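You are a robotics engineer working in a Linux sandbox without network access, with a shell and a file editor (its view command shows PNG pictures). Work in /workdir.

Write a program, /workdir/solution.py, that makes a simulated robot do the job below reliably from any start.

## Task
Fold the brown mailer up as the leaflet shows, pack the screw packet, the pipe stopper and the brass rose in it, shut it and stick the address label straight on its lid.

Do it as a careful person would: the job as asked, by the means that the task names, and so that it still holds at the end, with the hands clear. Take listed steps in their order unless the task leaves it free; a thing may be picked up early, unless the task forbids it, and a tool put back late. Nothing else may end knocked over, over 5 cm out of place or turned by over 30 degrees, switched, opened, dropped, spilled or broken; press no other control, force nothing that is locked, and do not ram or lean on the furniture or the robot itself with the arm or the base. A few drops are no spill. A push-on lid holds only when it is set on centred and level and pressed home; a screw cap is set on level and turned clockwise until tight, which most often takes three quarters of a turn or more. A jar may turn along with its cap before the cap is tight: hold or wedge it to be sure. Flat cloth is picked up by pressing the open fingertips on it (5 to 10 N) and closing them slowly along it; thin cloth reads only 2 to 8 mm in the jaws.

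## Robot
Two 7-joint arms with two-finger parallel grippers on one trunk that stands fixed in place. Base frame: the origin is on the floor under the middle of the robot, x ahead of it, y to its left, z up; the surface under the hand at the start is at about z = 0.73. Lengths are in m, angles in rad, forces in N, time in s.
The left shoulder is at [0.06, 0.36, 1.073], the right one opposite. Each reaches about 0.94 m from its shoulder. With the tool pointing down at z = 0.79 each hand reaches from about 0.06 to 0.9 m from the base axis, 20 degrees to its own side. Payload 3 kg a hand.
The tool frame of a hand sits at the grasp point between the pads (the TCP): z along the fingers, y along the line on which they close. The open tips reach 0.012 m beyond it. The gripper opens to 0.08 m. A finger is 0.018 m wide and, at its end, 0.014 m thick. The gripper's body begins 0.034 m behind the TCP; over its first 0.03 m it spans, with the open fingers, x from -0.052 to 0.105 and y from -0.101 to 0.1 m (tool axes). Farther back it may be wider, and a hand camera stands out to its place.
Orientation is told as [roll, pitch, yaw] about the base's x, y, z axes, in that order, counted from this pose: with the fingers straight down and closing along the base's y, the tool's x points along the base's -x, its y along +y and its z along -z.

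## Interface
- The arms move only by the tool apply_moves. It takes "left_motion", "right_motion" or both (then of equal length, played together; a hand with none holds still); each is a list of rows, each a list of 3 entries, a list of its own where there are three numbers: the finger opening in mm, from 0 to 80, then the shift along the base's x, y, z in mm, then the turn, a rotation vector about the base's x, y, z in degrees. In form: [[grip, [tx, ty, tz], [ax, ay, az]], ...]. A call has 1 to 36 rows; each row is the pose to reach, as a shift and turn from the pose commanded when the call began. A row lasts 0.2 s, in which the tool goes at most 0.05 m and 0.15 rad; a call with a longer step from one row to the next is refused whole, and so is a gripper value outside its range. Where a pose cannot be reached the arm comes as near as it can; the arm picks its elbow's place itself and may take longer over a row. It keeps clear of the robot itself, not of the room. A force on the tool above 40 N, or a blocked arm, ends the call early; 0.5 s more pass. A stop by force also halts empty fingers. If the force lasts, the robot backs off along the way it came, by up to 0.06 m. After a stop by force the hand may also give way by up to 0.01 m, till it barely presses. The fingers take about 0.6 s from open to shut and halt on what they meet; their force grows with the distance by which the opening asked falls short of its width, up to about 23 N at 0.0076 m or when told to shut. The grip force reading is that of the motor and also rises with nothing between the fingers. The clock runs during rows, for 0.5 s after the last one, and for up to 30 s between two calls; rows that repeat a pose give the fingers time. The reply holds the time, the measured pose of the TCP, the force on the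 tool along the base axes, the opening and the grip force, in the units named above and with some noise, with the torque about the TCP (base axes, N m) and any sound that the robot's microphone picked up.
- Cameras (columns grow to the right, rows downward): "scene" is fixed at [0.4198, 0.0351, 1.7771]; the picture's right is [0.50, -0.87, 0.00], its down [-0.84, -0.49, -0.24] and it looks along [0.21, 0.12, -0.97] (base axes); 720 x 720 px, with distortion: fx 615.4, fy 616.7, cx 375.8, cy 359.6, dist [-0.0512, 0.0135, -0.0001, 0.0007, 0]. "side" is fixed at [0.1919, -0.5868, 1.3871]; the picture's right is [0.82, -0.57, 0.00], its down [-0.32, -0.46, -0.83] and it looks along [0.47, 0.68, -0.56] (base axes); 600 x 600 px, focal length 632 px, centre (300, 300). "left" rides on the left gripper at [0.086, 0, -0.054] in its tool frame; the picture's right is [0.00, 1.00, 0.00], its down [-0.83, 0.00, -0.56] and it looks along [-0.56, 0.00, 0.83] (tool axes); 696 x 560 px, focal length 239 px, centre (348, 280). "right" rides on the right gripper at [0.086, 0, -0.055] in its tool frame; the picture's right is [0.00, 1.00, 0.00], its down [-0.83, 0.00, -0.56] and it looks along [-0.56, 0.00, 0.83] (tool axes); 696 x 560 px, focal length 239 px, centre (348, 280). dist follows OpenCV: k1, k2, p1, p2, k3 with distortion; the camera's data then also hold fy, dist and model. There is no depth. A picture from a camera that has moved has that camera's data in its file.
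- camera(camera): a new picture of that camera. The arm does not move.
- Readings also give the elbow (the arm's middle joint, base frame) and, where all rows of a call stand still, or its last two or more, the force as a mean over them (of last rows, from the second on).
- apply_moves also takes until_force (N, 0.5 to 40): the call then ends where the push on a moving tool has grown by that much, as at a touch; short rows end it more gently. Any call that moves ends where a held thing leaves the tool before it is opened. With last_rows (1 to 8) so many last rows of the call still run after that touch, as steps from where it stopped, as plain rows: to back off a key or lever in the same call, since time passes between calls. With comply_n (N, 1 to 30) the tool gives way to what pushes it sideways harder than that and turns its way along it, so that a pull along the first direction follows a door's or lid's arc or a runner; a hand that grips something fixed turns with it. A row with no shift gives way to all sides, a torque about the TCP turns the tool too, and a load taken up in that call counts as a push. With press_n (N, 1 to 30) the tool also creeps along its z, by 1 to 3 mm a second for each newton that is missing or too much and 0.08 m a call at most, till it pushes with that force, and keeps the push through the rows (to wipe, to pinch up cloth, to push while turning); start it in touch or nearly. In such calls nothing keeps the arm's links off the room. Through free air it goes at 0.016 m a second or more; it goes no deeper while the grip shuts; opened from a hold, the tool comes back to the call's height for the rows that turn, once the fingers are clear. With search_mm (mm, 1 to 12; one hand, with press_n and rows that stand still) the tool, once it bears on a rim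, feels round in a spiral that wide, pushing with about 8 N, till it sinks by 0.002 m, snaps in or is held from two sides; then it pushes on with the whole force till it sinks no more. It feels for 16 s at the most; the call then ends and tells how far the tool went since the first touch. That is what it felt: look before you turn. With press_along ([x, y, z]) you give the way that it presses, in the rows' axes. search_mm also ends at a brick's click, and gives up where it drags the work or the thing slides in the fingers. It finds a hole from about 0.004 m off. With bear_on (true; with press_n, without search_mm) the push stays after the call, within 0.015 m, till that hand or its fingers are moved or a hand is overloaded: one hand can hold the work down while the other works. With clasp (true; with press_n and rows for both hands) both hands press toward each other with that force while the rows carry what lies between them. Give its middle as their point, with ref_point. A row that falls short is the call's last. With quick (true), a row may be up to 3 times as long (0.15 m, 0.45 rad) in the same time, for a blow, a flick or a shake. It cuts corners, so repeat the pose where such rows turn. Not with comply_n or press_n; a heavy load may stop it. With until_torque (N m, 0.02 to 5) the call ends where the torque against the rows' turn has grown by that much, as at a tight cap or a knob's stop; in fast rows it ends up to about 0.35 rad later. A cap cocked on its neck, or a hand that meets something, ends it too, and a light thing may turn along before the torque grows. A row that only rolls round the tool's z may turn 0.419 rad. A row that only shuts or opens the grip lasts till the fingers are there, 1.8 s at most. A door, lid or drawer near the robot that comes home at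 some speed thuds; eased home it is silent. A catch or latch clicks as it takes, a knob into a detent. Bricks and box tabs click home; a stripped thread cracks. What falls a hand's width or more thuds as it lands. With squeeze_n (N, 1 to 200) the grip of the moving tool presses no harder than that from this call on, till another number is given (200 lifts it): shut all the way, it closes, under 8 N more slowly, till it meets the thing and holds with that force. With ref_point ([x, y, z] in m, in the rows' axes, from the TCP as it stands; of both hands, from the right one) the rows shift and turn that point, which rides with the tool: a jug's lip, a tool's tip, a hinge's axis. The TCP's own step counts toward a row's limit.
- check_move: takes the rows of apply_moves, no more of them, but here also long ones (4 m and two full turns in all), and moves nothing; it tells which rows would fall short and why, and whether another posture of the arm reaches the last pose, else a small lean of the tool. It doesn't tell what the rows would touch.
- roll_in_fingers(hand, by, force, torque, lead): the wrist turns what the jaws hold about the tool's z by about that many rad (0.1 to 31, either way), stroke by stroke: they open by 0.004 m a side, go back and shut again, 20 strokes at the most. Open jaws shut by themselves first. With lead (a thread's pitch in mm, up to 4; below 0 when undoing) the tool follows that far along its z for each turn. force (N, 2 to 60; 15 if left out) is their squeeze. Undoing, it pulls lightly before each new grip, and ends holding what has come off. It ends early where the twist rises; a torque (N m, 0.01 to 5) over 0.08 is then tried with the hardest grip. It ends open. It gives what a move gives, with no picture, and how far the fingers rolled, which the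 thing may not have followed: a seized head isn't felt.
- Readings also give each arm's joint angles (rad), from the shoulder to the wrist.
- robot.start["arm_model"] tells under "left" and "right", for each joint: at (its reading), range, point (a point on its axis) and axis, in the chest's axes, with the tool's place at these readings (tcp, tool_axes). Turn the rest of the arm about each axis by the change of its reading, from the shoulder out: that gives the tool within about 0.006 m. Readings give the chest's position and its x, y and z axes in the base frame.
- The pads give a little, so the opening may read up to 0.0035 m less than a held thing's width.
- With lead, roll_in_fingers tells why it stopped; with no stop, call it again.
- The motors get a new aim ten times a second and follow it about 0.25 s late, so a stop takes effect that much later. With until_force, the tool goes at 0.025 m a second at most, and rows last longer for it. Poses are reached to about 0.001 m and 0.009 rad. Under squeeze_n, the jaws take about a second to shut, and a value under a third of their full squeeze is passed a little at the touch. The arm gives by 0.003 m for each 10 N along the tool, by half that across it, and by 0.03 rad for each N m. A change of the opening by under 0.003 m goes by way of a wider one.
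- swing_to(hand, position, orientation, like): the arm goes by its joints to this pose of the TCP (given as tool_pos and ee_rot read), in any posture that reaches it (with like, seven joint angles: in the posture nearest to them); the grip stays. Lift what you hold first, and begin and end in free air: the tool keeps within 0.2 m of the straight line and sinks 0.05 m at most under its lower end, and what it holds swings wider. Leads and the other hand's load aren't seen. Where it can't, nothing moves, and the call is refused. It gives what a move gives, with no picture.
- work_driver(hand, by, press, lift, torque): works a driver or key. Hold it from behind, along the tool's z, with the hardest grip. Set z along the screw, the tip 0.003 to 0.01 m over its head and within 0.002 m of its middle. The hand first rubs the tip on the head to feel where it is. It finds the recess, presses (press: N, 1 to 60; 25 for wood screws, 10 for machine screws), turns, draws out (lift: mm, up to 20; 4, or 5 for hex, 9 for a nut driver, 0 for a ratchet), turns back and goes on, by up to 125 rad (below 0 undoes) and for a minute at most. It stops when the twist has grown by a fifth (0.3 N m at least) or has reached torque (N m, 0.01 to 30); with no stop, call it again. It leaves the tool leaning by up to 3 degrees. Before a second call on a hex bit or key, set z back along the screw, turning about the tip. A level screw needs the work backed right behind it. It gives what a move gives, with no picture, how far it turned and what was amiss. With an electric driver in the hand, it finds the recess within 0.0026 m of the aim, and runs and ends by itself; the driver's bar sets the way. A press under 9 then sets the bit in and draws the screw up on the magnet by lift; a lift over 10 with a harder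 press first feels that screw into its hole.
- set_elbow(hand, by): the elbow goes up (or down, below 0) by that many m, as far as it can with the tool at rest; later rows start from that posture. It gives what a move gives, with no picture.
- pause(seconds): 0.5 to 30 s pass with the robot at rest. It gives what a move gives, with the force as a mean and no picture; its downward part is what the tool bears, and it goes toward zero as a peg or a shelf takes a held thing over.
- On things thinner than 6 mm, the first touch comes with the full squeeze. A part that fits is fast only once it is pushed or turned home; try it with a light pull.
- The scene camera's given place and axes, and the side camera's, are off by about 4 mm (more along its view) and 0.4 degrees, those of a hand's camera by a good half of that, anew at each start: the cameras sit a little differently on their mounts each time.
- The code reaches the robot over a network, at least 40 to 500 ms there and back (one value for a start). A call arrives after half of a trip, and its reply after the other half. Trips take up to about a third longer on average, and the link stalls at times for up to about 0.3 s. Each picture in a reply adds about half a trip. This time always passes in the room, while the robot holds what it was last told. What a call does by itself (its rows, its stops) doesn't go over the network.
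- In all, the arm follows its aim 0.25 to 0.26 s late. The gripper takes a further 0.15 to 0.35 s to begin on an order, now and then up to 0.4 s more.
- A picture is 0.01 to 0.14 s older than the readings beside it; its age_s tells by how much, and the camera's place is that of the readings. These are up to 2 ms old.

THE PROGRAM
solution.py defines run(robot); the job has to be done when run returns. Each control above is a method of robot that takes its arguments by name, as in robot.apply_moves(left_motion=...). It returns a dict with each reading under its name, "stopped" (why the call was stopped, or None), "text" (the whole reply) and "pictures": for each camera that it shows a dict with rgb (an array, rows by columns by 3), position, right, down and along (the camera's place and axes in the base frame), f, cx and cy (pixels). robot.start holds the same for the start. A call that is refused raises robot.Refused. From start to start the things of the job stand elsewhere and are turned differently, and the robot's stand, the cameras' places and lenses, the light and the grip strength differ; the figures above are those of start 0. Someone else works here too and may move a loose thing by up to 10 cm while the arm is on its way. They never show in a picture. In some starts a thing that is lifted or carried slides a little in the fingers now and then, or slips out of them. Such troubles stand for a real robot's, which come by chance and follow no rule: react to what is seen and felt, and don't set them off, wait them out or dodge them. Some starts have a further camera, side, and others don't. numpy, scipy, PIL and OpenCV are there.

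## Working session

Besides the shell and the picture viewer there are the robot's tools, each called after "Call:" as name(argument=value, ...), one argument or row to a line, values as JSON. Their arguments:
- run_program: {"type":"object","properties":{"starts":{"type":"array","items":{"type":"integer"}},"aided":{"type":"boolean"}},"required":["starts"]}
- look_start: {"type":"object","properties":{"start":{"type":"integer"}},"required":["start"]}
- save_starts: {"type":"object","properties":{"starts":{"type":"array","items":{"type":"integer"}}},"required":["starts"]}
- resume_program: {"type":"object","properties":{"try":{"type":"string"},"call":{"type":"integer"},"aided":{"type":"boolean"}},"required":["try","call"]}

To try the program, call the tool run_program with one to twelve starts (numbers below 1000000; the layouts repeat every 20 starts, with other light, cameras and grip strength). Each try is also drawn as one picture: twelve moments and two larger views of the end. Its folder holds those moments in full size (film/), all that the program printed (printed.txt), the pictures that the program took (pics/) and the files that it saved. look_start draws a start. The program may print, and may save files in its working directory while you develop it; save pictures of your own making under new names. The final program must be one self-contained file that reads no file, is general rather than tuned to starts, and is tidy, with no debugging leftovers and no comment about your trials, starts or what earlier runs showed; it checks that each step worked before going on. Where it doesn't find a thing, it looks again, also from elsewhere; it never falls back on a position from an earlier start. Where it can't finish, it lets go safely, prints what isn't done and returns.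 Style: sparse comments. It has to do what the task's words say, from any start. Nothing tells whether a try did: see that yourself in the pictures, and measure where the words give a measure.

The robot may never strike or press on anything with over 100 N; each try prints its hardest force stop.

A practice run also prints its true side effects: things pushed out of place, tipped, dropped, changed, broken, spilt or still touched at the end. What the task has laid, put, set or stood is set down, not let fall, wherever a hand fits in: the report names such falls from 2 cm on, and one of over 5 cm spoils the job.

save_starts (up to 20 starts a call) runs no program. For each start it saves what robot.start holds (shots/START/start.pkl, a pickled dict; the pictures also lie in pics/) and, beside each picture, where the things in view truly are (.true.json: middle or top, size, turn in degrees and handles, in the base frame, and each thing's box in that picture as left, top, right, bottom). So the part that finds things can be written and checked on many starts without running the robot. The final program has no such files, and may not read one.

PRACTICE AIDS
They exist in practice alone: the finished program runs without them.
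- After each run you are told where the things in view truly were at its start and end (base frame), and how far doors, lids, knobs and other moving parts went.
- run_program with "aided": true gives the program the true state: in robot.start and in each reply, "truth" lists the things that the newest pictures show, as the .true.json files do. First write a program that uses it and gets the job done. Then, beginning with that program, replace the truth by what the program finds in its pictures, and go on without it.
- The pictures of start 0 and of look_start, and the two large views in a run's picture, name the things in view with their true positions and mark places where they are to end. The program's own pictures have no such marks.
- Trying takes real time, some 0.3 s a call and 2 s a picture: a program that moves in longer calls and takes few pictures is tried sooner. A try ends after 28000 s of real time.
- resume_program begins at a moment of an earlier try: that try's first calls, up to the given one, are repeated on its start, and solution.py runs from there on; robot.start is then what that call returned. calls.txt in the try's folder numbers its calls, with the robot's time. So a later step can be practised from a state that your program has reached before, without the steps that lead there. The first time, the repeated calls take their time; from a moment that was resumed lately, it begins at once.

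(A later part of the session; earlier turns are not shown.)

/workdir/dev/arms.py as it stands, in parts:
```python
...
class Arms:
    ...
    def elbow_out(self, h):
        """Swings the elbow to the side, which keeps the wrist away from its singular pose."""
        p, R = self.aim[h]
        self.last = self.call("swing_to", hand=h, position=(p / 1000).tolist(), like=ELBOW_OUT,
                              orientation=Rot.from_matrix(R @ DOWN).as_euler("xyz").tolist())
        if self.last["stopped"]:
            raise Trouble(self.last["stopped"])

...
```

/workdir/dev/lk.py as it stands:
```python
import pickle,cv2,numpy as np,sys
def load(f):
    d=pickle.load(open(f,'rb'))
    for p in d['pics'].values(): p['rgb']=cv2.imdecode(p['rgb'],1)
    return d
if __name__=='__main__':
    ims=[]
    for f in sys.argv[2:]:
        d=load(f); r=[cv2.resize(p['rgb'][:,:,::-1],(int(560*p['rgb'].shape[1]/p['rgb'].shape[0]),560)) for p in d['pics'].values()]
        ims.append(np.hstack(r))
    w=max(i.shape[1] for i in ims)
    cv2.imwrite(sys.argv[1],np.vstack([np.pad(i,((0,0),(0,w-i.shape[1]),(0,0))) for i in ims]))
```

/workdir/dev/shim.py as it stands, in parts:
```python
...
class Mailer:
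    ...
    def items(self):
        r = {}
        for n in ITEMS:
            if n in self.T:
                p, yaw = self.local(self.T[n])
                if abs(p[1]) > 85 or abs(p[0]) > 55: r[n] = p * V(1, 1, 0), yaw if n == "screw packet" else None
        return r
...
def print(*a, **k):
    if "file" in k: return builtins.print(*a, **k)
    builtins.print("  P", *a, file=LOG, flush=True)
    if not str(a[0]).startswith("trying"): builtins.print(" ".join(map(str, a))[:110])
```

```bash
cd /workdir && cat dev/fake.py && cat dev/ik.py && cat dev/x_label.py && ls runs | tail -32 && ls runs/081_start57
```

```text
import sys, pickle, json, glob, numpy as np, math, os
from scipy.spatial.transform import Rotation as Rot
sys.path.insert(0,'/workdir/dev'); import ik
DOWN = np.diag([-1.0, 1.0, -1.0])
class Fake:
    class Refused(Exception): pass
    def __init__(s, n, G):
        s.G=G; s.start=pickle.load(open(f'/workdir/shots/{n}/start.pkl','rb')); s.T={}
        for f in glob.glob(f'/workdir/shots/{n}/pics/*.true.json'):
            for t in json.load(open(f))['things']: s.T[t['name']]=t
        s.start['truth']=list(s.T.values()); s.r=dict(s.start); s.r['pictures']={}; s.calls=0; s.pics=0; s.poses=[]
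    def apply_moves(s, **k):
        f=sys._getframe(4); fn=f.f_code.co_name; s.calls+=1; r=s.r=dict(s.r); r['stopped']=None; r['text']='click' if fn=='lock_side' else ''
        for h in ('left','right'):
            rows=k.get(h+'_motion')
            if not rows: continue
            assert len(rows)<=36
            p0=np.array(r[h+'_tool_pos']); R0=Rot.from_euler('xyz',r[h+'_ee_rot']); pp,RR=p0,R0
            for g,t,a in rows:
                assert 0<=g<=80,(fn,g)
                p=p0+np.array(t)/1000; R=Rot.from_rotvec(a,degrees=True)*R0
                assert np.linalg.norm(p-pp)<0.05 and (R*RR.inv()).magnitude()<0.15,(fn,f.f_lineno)
                pp,RR=p,R; s.poses.append((f'{fn}:{f.f_lineno}',h,p,R.as_matrix()@DOWN,g))
            r[h+'_tool_pos']=p.tolist(); r[h+'_ee_rot']=R.as_euler('xyz').tolist(); r[h+'_gripper_width']=max(g,3*(fn=='lift_outer'))/1000; r[h+'_elbow']=[0,0,1.2]
            st=s.G['STEP'][0]
            if st.startswith('pack') and g==0:
                n=st[5:]; w=s.G['ITEMS'][n][0]
                if fn=='pick': s.w=f.f_locals['width']
                r[h+'_gripper_width']=s.w/1000
        r['clock']+=0.2*len(rows or k.get('left_motion'))+0.85
        set=lambda n,a: s.T.setdefault('brown mailer '+n,{'name':'brown mailer '+n,'axis':[0,1,0]}).update(now=a)
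        L=f.f_locals
        if fn=='raise_flap' and s.calls and 'stand' in getattr(s,'prev',''): set(L['name'],55)
        if fn=='raise_walls': s.after=[('front wall',85),('back wall',85)]
        if fn=='park':
            for n,a in getattr(s,'after',[]): set(n,a)
        if fn=='fold_ear': set(L['h']+(' back ear' if L['end']>0 else ' front ear'),85)
        if fn=='crease_inner': set(L['h']+' inner wall',80)
        if fn=='lift_outer': set(L['h']+' outer wall',42)
        if fn=='roll_in': set(L['h']+' outer wall',90)
        if fn=='fold_wing': set(L['h']+' lid wing',90)
        if fn=='shut': s.after=[('lid',90)]
        if fn=='set_down': s.T['screw packet'].update(centre=(np.array(s.T['brown mailer']['centre'])+[.11,.29,0]).tolist(),yaw=-135)
        if fn=='pack' and L['name'] in L['M'].packed: s.T[L['name']]['centre']=s.T['brown mailer']['centre']
        if fn=='stick_label': s.T['address label']['centre']=(np.array(s.T['brown mailer']['centre'])+[0,-.022,.06]).tolist()
        if fn=='slide' and s.prev!='slide': s.T['brown mailer']['centre'][0]+=L['du']/1000
        s.prev=fn
        return r
    def pause(s,seconds):
        s.r['clock']+=seconds+0.4; return s.r
    def camera(s,camera):
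        s.pics+=1; s.r['clock']+=0.6; return {**s.r,'text':'','truth':list(s.T.values())}
def dry(n, quiet=True):
    os.makedirs('/tmp/dry',exist_ok=True); os.chdir('/tmp/dry')
    G={}; exec(compile(open('/workdir/solution.py').read(),'solution.py','exec'),G)
    if quiet: G['print']=lambda *a,**k: print(*a) if not k and str(a[0]).startswith(('stop','done','try','  !')) else None
    r=Fake(n,G); G['run'](r); print(n,'calls',r.calls,'pics',r.pics,'t',round(r.r['clock'])); return r
def reach(r):
    q={h:np.array([-1.2,1.05,1.4,2.4,-1.3,1.15,-0.4]) for h in ('left','right')}; bad={}; on=False
    for w,h,p,R,g in r.poses:
        on=on or not w.startswith('park')
        if not on: continue
        if w.startswith('park'): q[h]=np.array([-1.2,1.05,1.4,2.4,-1.3,1.15,-0.4]); q[h],e=ik.ik(h,q[h],p,R,25); continue
        q[h],e=ik.ik(h,q[h],p,R,8); lo,hi=np.array(ik.M[h]['range']).T; m=np.minimum(q[h]-lo,hi-q[h])
        if q[h][3]>2.84: bad['near '+w+h[0]]=max(bad.get('near '+w+h[0],(0,0)),(round(q[h][3]*100),4))
        if e>0.003 or m.min()<0.02: bad[w+h[0]]=max(bad.get(w+h[0],(0,0)),(round(e*1000),int(m.argmin())+1))
    print('  ',' '.join(f'{k}:{v[0]}/q{v[1]}' for k,v in bad.items()))
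def clear(r):
    import model
    c=np.array(r.T['label feeder']['centre'])*1000 if 'label feeder' in r.T else np.array(r.T['address label']['centre'])*1000+[61,0,-38]
    g=lambda a,b,n: np.linspace(a,b,n)
    B={'feeder':np.array([(x,y,z) for x in g(-59,59,25) for y in g(-60,60,25) for z in g(-37,38,16) if abs(x)>58 or abs(y)>59 or z>37])+c,
       'label':np.array([(x,y,38) for x in g(-83,-59,7) for y in g(-40,40,17)])+c}
    bad={}
    for w,h,p,R,gr in r.poses:
        if h=='left' or w.startswith('take_label'): continue
        tip=p*1000+R[:,2]*12
        for n,Q in B.items():
            if np.linalg.norm(tip-c)>330: continue
            L=(Q-tip)@R
            for hn,(P,E) in model.hulls(gr).items():
                d=(L@E[:,:3].T+E[:,3]).max(1).min()
                if d<12: k=f'{w}/{hn}/{n}'; bad[k]=min(bad.get(k,99),round(d))
    print('   C',' '.join(f'{k}:{v}' for k,v in bad.items()))
if __name__=='__main__':
    for n in sys.argv[1:]: r=dry(int(n), len(sys.argv)>2); (reach(r), clear(r)) if not os.environ.get("Q") else 0
import pickle, numpy as np
from scipy.spatial.transform import Rotation as Rot
M = pickle.load(open('/workdir/shots/8/start.pkl', 'rb'))['arm_model']
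CH = np.array([0, 0, 1.073])
def fk(h, q):
    m = M[h]; R, t = np.eye(3), np.zeros(3); A, P = [], []
    for a, p, d in zip(np.array(m['axis']), np.array(m['point']), q - np.array(m['at'])):
        A.append(R @ a); P.append(R @ p + t + CH)
        r = Rot.from_rotvec(a * d).as_matrix(); t = t + R @ (p - r @ p); R = R @ r
    return R @ np.array(m['tcp']) + t + CH, R @ np.array(m['tool_axes']).T, np.array(A), np.array(P)
def ik(h, q, p, R, n=12):
    lo, hi = np.array(M[h]['range']).T
    for _ in range(n):
        p0, R0, A, P = fk(h, q)
        e = np.r_[p - p0, 0.3 * Rot.from_matrix(R @ R0.T).as_rotvec()]
        J = np.r_[np.cross(A, p0 - P).T, 0.3 * A.T]; Ji = J.T @ np.linalg.inv(J @ J.T + 1e-4 * np.eye(6))
        q = np.clip(q + Ji @ e + 0.02 * (np.eye(7) - Ji @ J) @ (((lo + hi) / 2 - q) / (hi - lo) * 3), lo, hi)
    return q, np.linalg.norm(e)
def follow(h, poses, xy, mat):
    q = np.array(M[h]['at']); out = []
    p0, R0, _, _ = fk(h, q); o0 = np.zeros(3)
    for P in poses:
        R = mat(P[1]); p = (np.array([*xy, 742]) + P[0] - 12 * R[:, 2]) / 1000
        n = int(max(np.linalg.norm(p - p0) / 0.03, np.abs(P[1] - o0).max() / 10)) + 1
        for t in np.arange(1, n + 1) / n: q, e = ik(h, q, p0 + (p - p0) * t, mat(o0 + (P[1] - o0) * t), 6)
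        p0, o0 = p, P[1]; out.append((q, e))
    return out
def main(A):
    T = find(A, "scene", "side")
    m = np.array(T["brown mailer"]["centre"])
    x0 = round(m[0] * 1000); rose = T.get("brass rose", {"centre": [0, 0]})["centre"]
    front, lean = {(538, 1): (True, 45), (538, 0): (True, 55), (488, 1): (False, 45), (488, 0): (True, 35)}[x0, int(rose[0] > 0.52)]
    L = V(55, -300, 75)
    print("variant", front, lean)
    h = "right"
    park(A, "left", "right")
    A.go({"left": (V(60, -150, 130), ori(-90, 0, 10))})
    if front: o, p, fw = out(h, 0, -lean), L + X * -13, X
    else: o, p, fw = ori(0, 0, -lean), L + V(-14, -31, 0), Y
    z = mat(o)[:, 2]
    A.go({h: [(V(0, -260, 160), o, 30), p - z * 45, p - z * 8, p]}, hold=1); show(A, "at", h); print(posture(A, h))
    def look():
        T = truth(A, h, "left"); t = T.get("address label")
        if t: print("label", np.round(A.F.T @ (np.array(t["centre"]) * 1000 - A.O) - A.at(h), 1), t["yaw"], t["tilt"], t["size"])
    A.go({h: (None, None, 0)}, hold=3, squeeze_n=5); show(A, "shut", h); look()
    A.go({h: [p + Z * 40]}, step=4, hold=1); show(A, "up", h); look()
    q = V(100, -300, 63) if front else V(120, -335, 63)
    A.go({h: [q + Z * 50, q + Z * (14 * cs(lean)[1] + 3)]}, step=8, hold=2); show(A, "down", h); look()
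    A.go({h: (None, None, 8)}, hold=3); A.go({h: A.cmd(h) - fw * 25 + Z * 8}, step=4, hold=1); show(A, "off", h); look()
077_start36
077_start37
077_start39
077_start4
077_start6
078_start11
078_start3
078_start8
079_start11
079_start8
080_start0
080_start1
080_start11
080_start25
080_start3
080_start34
080_start35
080_start36
080_start37
080_start39
080_start4
080_start6
081_start41
081_start42
081_start43
081_start48
081_start51
081_start53
081_start54
081_start55
081_start57
081_start59
calls.txt
film
film.png
look00.pkl
look01.pkl
look02.pkl
look03.pkl
look04.pkl
look05.pkl
look06.pkl
look07.pkl
look08.pkl
look09.pkl
look10.pkl
look11.pkl
look12.pkl
look13.pkl
look14.pkl
look15.pkl
look16.pkl
look17.pkl
look18.pkl
look19.pkl
look20.pkl
look21.pkl
look22.pkl
look23.pkl
look24.pkl
look25.pkl
look26.pkl
look27.pkl
look28.pkl
moves.txt
pics
printed.txt
solution.py
```

```bash
cd /workdir && grep '^  ' runs/081_start57/moves.txt | cut -c1-130 && python3 dev/lk.py dev/a.png runs/081_start57/look00.pkl runs/081_start57/look01.pkl
```

```text
  start0  t0 c0 d[488,-140] y0
  swing left
  swing right
  look1  t18 c0 d[0,0] y0
  look2 crease_front t25 c0 d[0,0] y0
  look3 crease_front t48 c0 fw~37 d[2,0] y0
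  look4 raise_walls t58 c0 d[0,0] y0
  look5 raise_walls t84 c0 tf?58 d[-2,0] y0
  look6 raise_walls t156 c0 lfe=-10 lbe=-7 rfe=-10 rbe=-7 bw~85 fw~87 tf?35 d[0,-1] y0
  ! fold_ear:416 stopped in row 5 (left hand): the force on the tool passed its limit at 43 N (the readings are from after the sto
  P trying again: stopped in row 5 (left hand): the force on the tool passed its limit at 43 N (the readings are from after the st
  look7 fold_ears left t205 c0 lfe=51 bw~70 fw~82 d[14,-28] y-3
  swing right
  look8 fold_ears left t254 c0 lfe=87 lbe=86 fw~73 d[0,0] y-3
  look9 fold_ears right t312 c0 rfe=89 rbe=84 bw~84 fw~86 l~2 d[1,-1] y-3
  look10 lock_side left t321 c0 d[0,1] y-3
  look11 lock_side left t352 c0 liw=73 d[1,-1] y-3
  look12 lock_side left t421 c1 low=90 liw=179 d[6,-1] y-3
  look13 lock_side right t434 c1 d[2,1] y-2
  look14 lock_side right t465 c1 riw=70 d[1,2] y-1
  look15 lock_side right t517 c2 rbe=89 row=90 riw=179 d[0,-2] y-2
  look16 pack brass rose t521 c2 l=1 d[0,0] y-2
  shoot17 pack brass rose t524 c2
  look18 pack pipe stopper t541 c2 d[0,0] y-2
  shoot19 pack pipe stopper t544 c2
  look20 pack screw packet t559 c2 d[0,0] y-2
  shoot21 pack screw packet t562 c2
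  look22 pack screw packet t579 c2 d[0,1] y-1
  look23 fold_wing left t606 c2 llw=91 bw~91 l~-2 d[1,-1] y-2
  swing right
  look24 fold_wing right t636 c2 rlw=90 d[3,2] y0
  look25 shut t680 c2 l~92 d[1,-1] y0
  shoot26 stick_label t683 c2 fw~83
  shoot27 stick_label t694 c2 tf=88
  label [  5. -22.  88.] -1.0 53
  swing left
  look28 stick_label t727 c2 d[1,-4] y0
  label [ -1. -22.  60.] -1.0 3
  label [ -1. -22.  60.] -1.0 3
  label [ -1. -22.  60.] -1.0 3
  P done
```

View /workdir/dev/a.png

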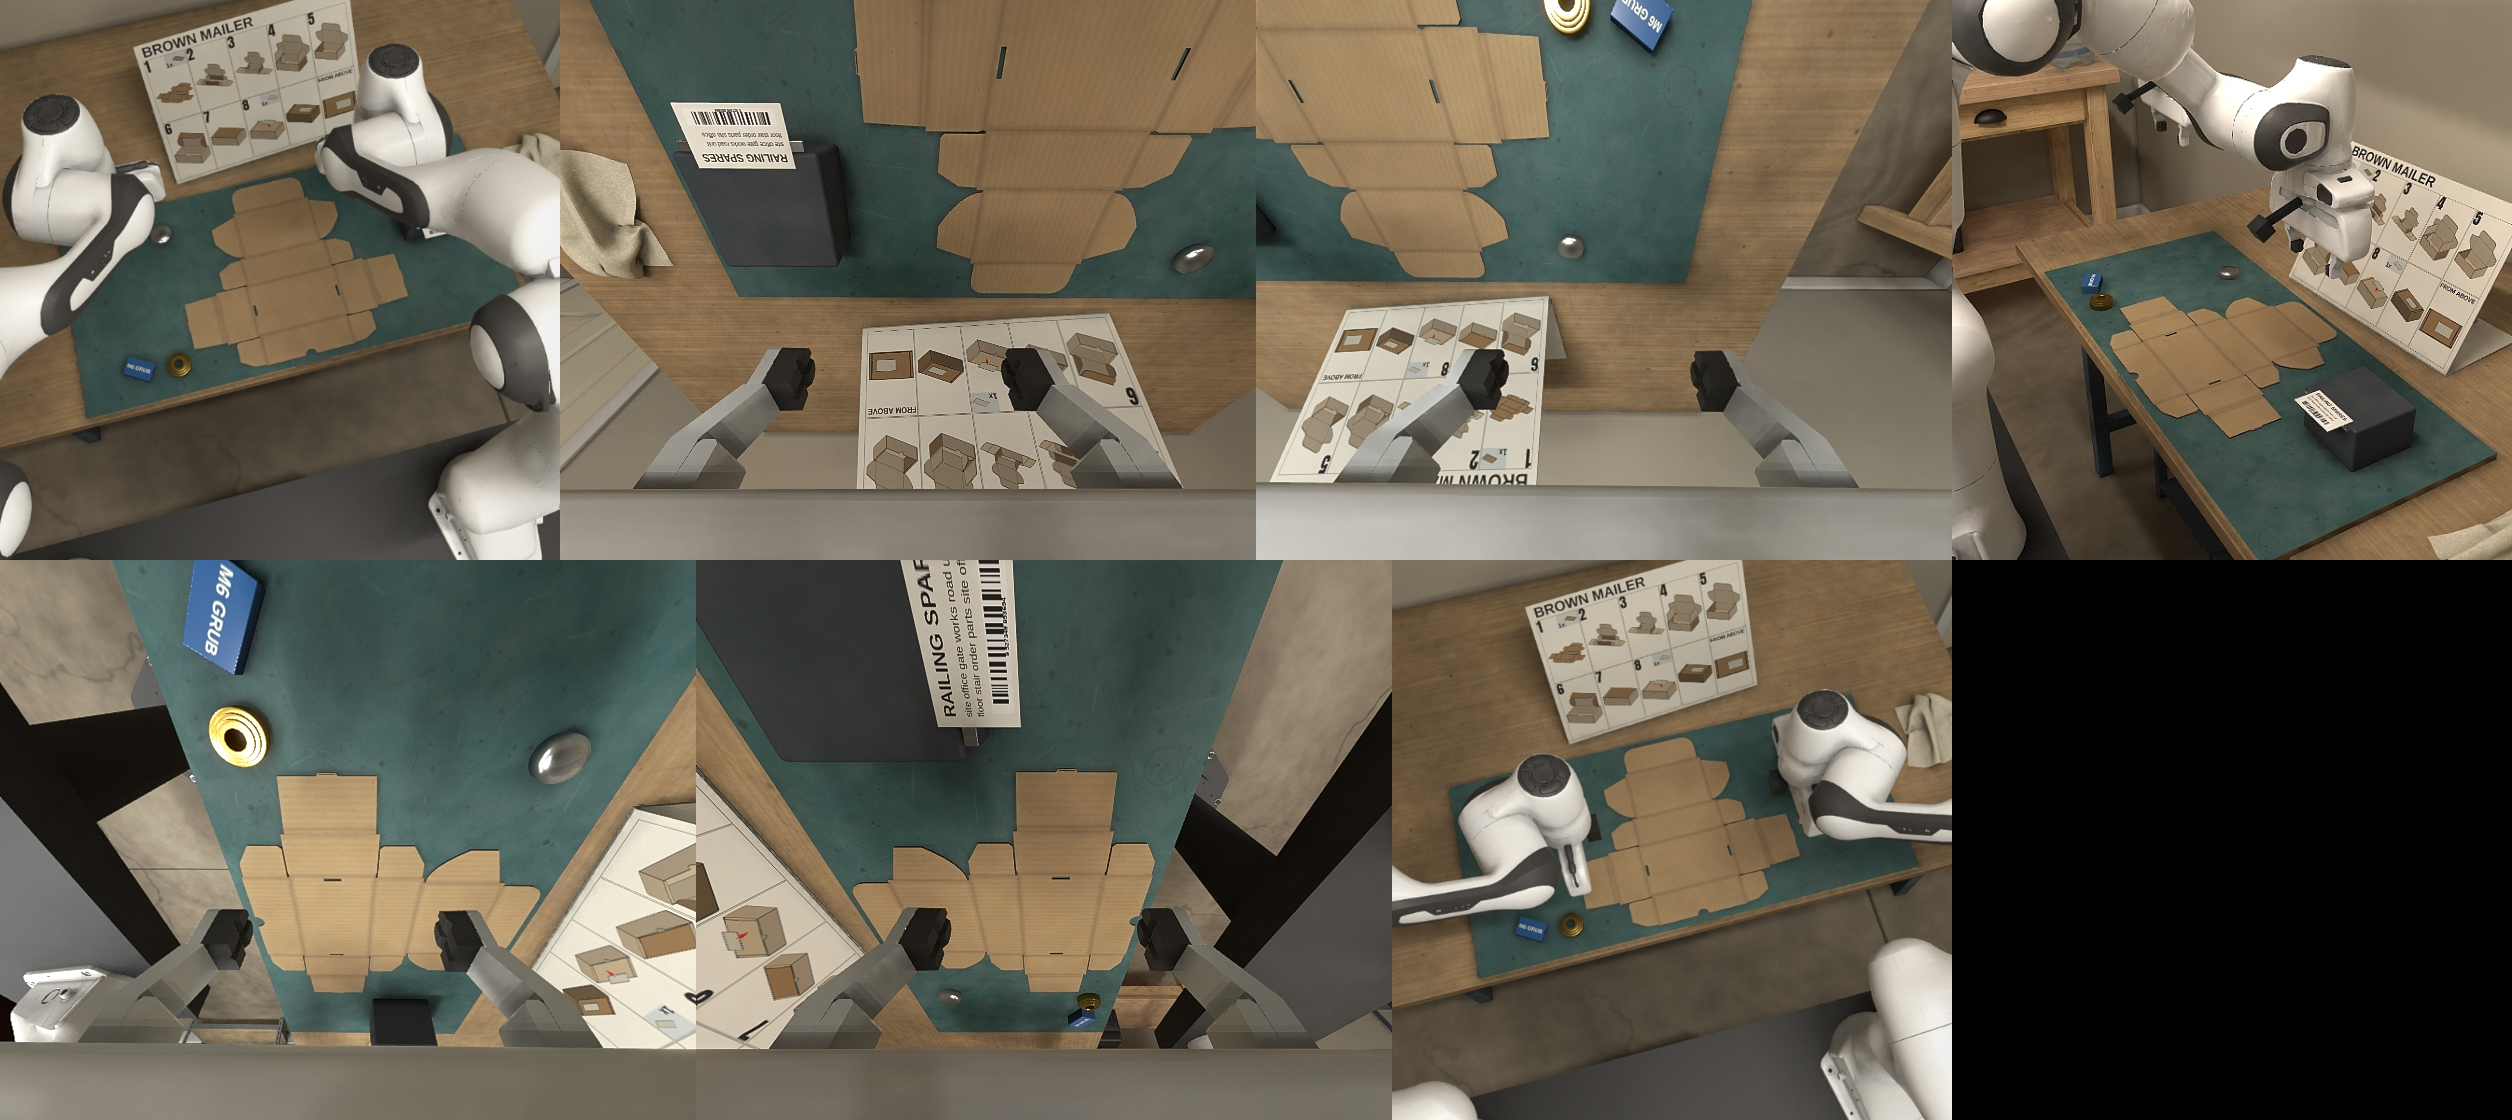

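```bash
cd /workdir && r=runs/081_start57; python3 dev/lk.py dev/a.png $r/look03.pkl $r/look06.pkl $r/look09.pkl; python3 dev/lk.py dev/b.png $r/look12.pkl $r/look24.pkl $r/look25.pkl
```

```text
(no output)
```

View /workdir/dev/a.png

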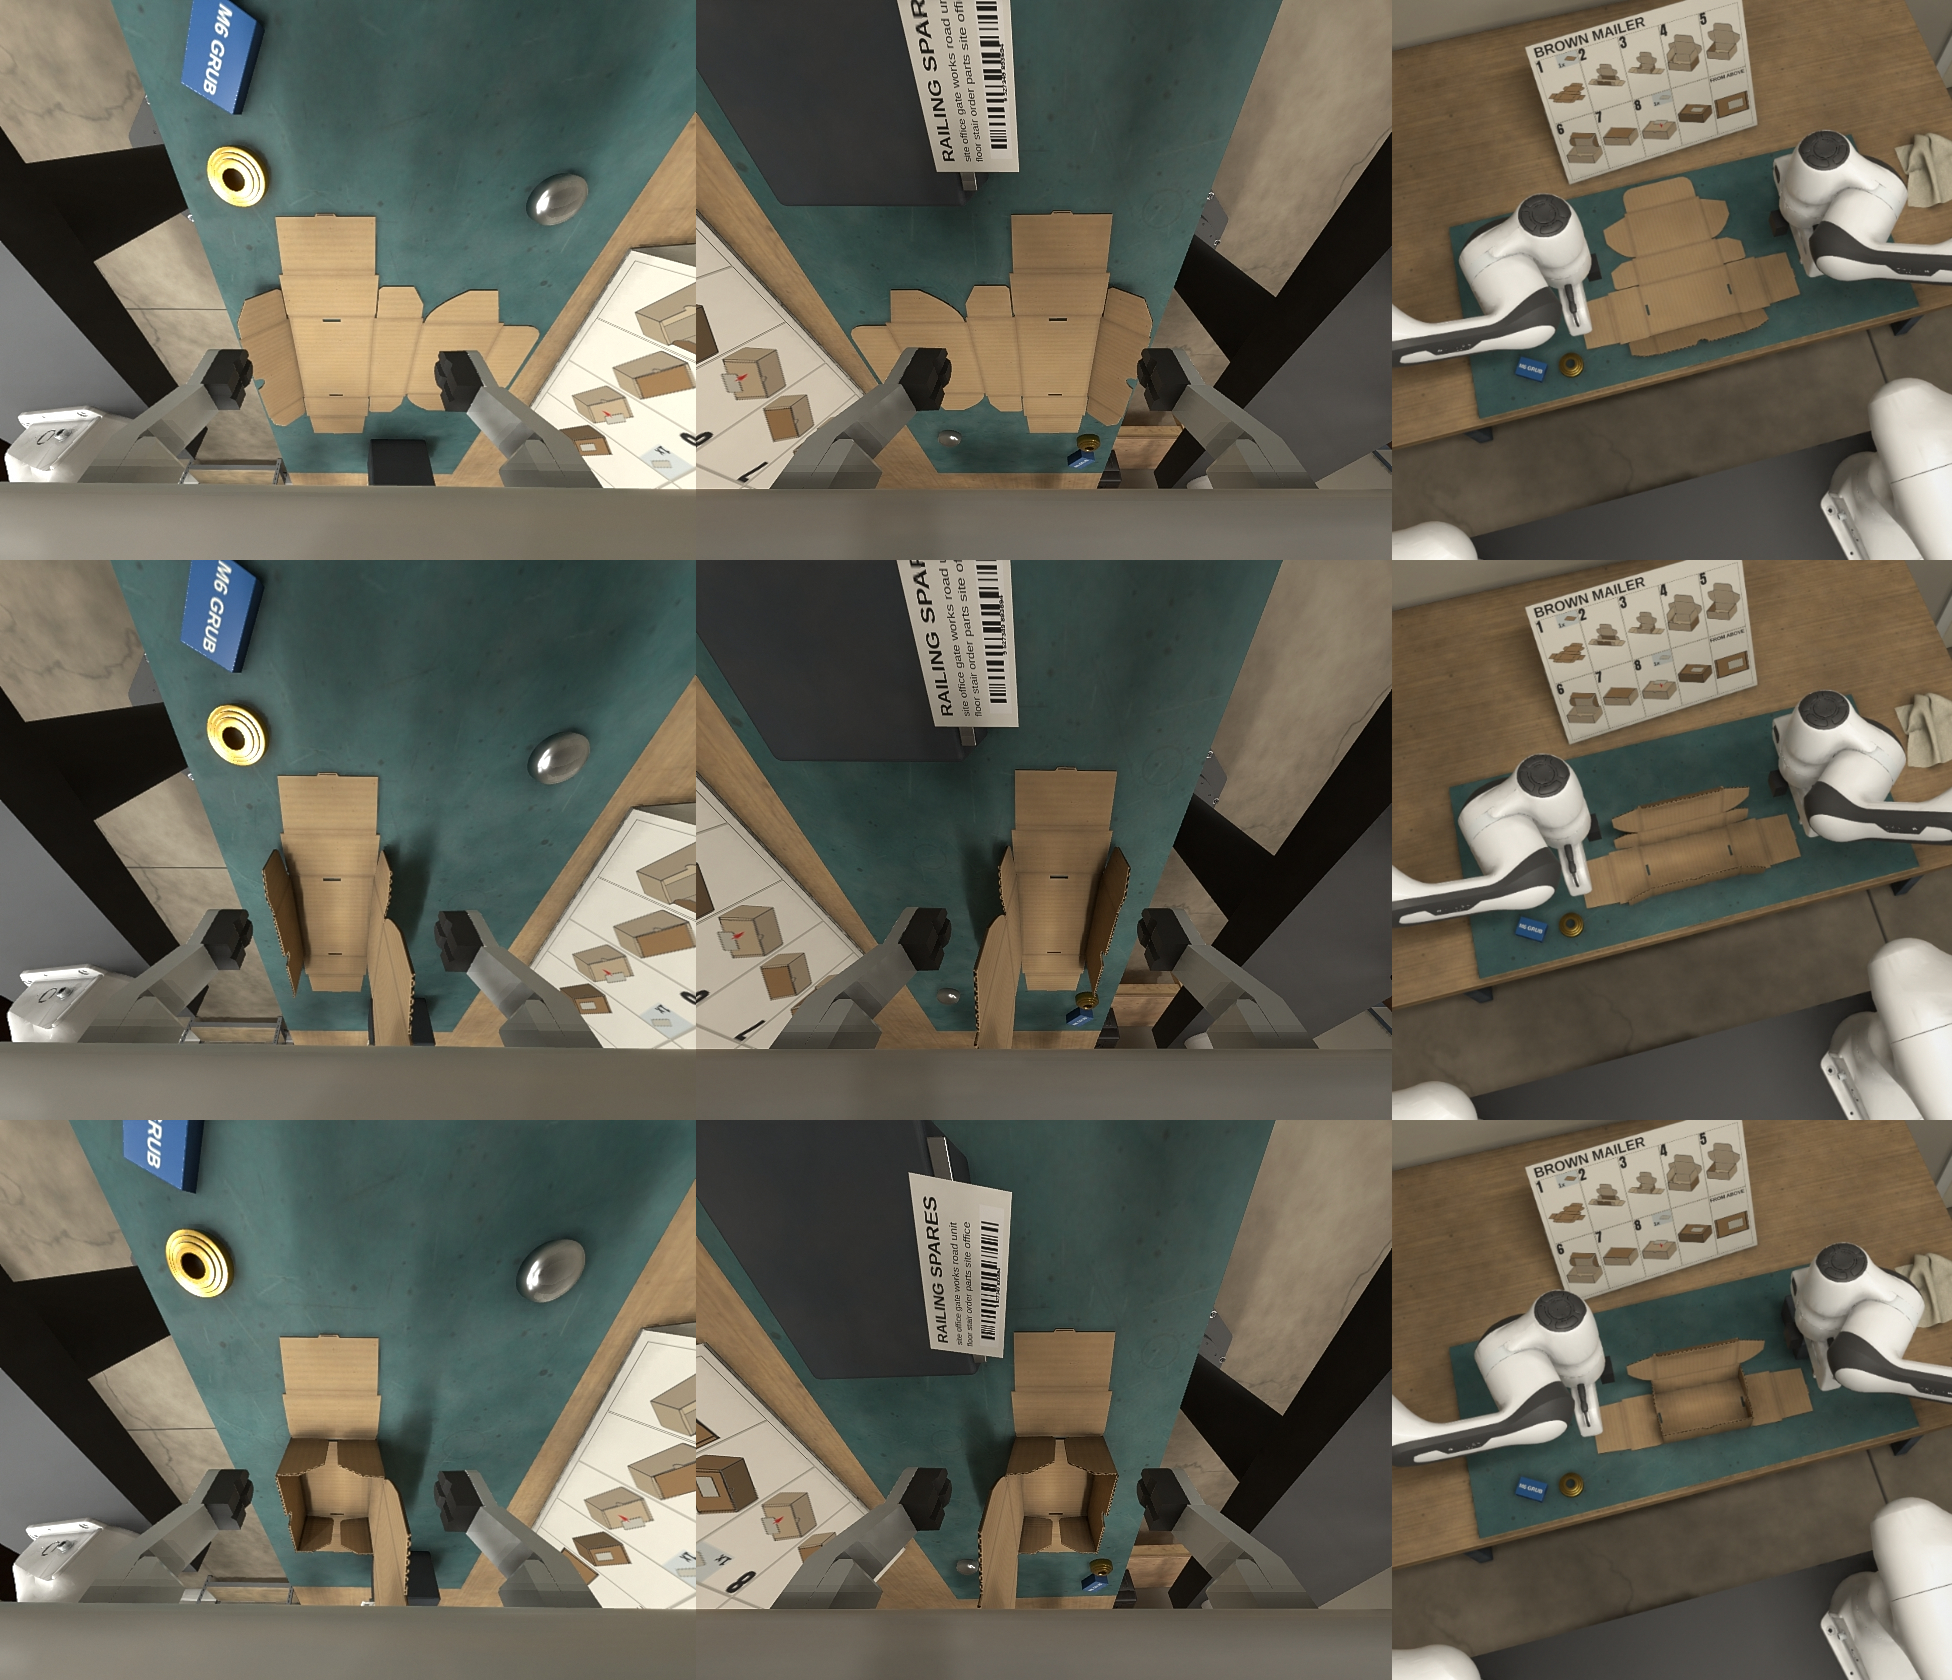

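View /workdir/dev/b.png

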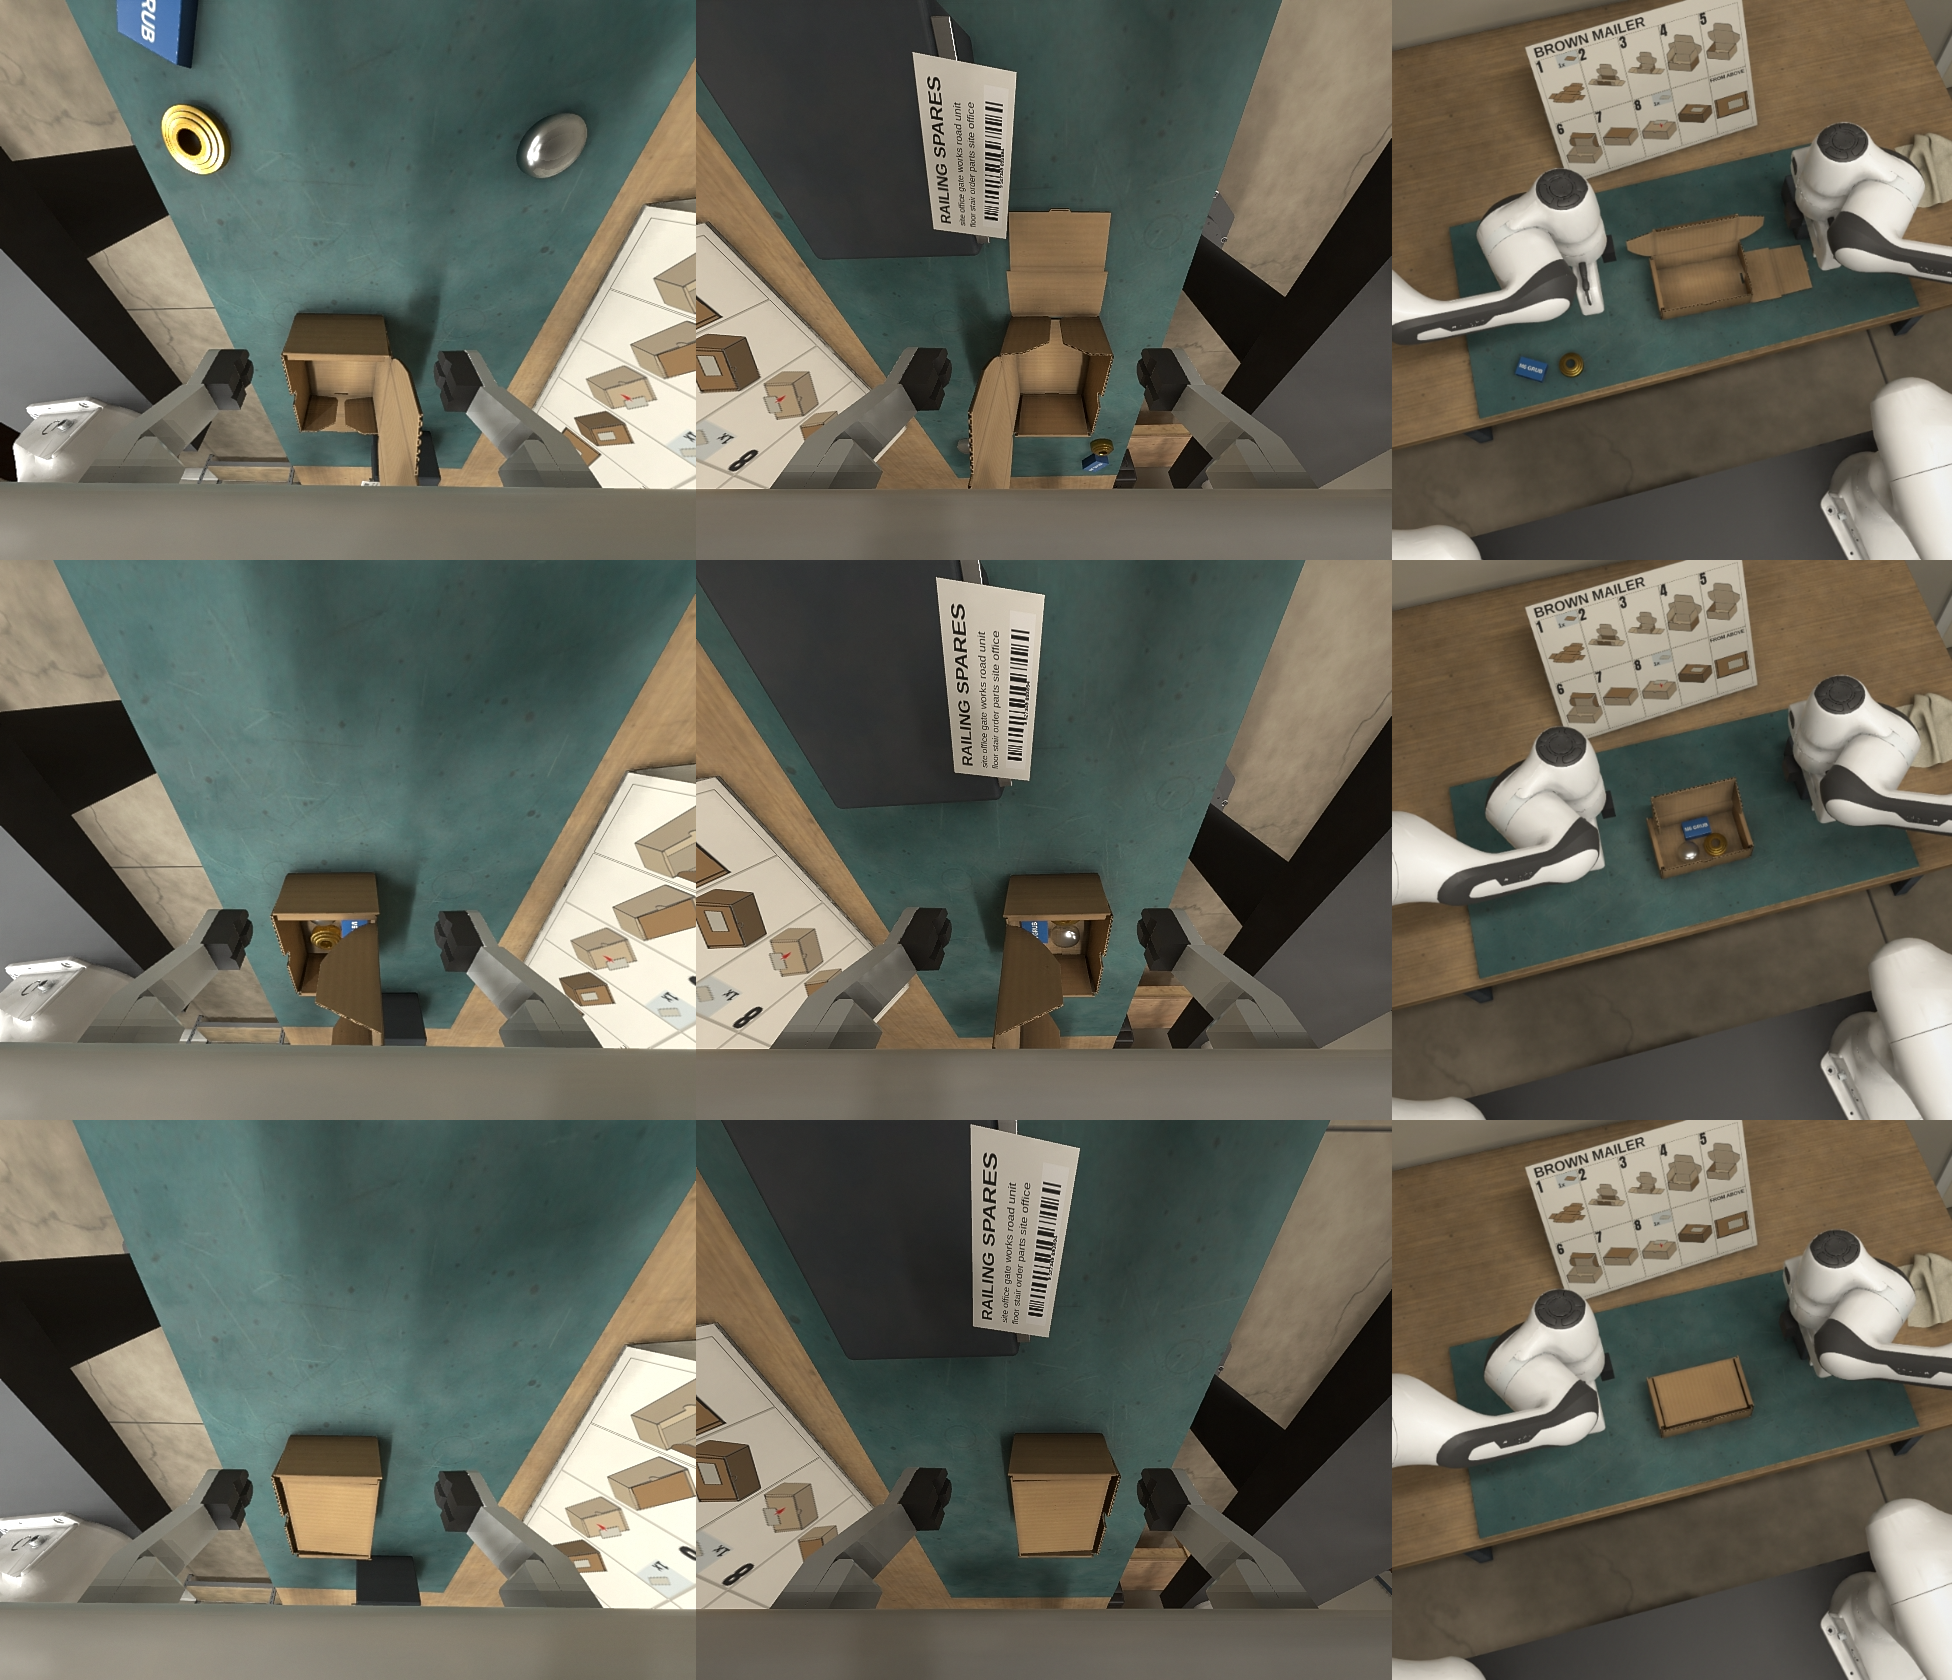

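```bash
cd /workdir && cat > /tmp/c.py <<'E'
import pickle,numpy as np,cv2,json,glob
ims=[]
for n in range(40):
    s=pickle.load(open(f'shots/{n}/start.pkl','rb'))
    T={}
    for f in glob.glob(f'shots/{n}/pics/*.true.json'):
        for t in json.load(open(f))['things']: T[t['name']]=t
    m=np.array(T['brown mailer']['centre'])
    o=f"{n:2d} "
    for c,p in s['pictures'].items():
        if c=='side': continue
        R=np.array([p['right'],p['down'],p['along']]); 
        o+=f"|{c[0]} {p['rgb'].shape[1]} f{p['f']:.0f}{'D' if 'dist' in p else ' '}"
        if c=='right':
            im=cv2.blur(p['rgb'],(5,5)).reshape(-1,3).astype(float); 
            a=np.log((im[:,0]+4)/(im[:,1]+4)); t=np.median(im[a<-0.25],0)
            q=R@(m+[.13,0,0]-p['position']); x,y=(q[:2]/q[2]*p['f']+[p['cx'],p['cy']]).astype(int)
            o+=f" teal{t.astype(int).tolist()} card{p['rgb'][max(y,0),np.clip(x,0,695)].tolist()} body{p['rgb'][520,348].tolist()}"
    if n%3==0: print(o.replace(', ',','))
    if n in(0,): print(s['pictures']['scene'].keys(), s['pictures']['scene']['model'], [ (k,v) for k,v in T.items() if 'mailer ' not in k and 'board' in k], list(k for k in T if 'mailer ' not in k))
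    if n<20: ims.append(cv2.resize(s['pictures']['scene']['rgb'][:,:,::-1],(360,360)))
cv2.imwrite('dev/a.png',np.vstack([np.hstack(ims[i:i+5]) for i in range(0,20,5)]))
E
python3 /tmp/c.py; r=runs/081_start57; python3 - <<'E'
import sys; sys.path.insert(0,'/workdir/dev')
import lk,cv2,numpy as np
ims=[list(lk.load(f'/workdir/runs/081_start57/look{n:02d}.pkl')['pics'].values())[0]['rgb'][:,:,::-1] for n in (2,10,11,16,17,19,21,26,27)]
cv2.imwrite('/workdir/dev/b.png',np.vstack([np.hstack(ims[i:i+3]) for i in (0,3,6)]))
E
```

```text
 0 |s 720 f615D|r 696 f239  teal[72,97,90] card[137,109,75] body[129,124,114]|l 696 f239 
dict_keys(['position', 'right', 'down', 'along', 'f', 'cx', 'cy', 'fy', 'dist', 'model', 'age_s', 'rgb']) radial [] ['brown mailer', 'screw packet', 'pipe stopper', 'brass rose', 'address label', 'label feeder']
 3 |s 720 f491D|r 696 f239  teal[61,83,76] card[156,127,89] body[128,122,111]|l 696 f239 
 6 |s 720 f670D|r 696 f239  teal[51,71,69] card[122,101,73] body[128,128,125]|l 696 f239 
 9 |s 720 f854D|r 696 f239  teal[71,96,86] card[142,115,78] body[161,155,141]|l 696 f239 
12 |s 720 f939D|r 696 f239  teal[63,86,82] card[158,126,89] body[154,144,137]|l 696 f239 
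15 |s 720 f497D|r 696 f239  teal[66,89,82] card[178,147,103] body[149,141,127]|l 696 f239 
18 |s 720 f652D|r 696 f239  teal[61,82,80] card[166,129,94] body[172,160,149]|l 696 f239 
21 |s 720 f627D|r 696 f239  teal[59,80,77] card[154,126,90] body[132,124,114]|l 696 f239 
24 |s 720 f574D|r 696 f239  teal[67,92,88] card[147,121,87] body[100,98,91]|l 696 f239 
27 |s 720 f556D|r 696 f239  teal[62,84,83] card[140,114,84] body[143,136,130]|l 696 f239 
30 |s 720 f636D|r 696 f239  teal[66,88,81] card[135,108,73] body[143,137,124]|l 696 f239 
33 |s 720 f676D|r 696 f239  teal[62,88,108] card[155,113,74] body[169,147,128]|l 696 f239 
36 |s 720 f929D|r 696 f239  teal[61,83,82] card[140,113,83] body[132,128,124]|l 696 f239 
39 |s 720 f561D|r 696 f239  teal[56,76,69] card[125,102,69] body[113,110,98]|l 696 f239 
```

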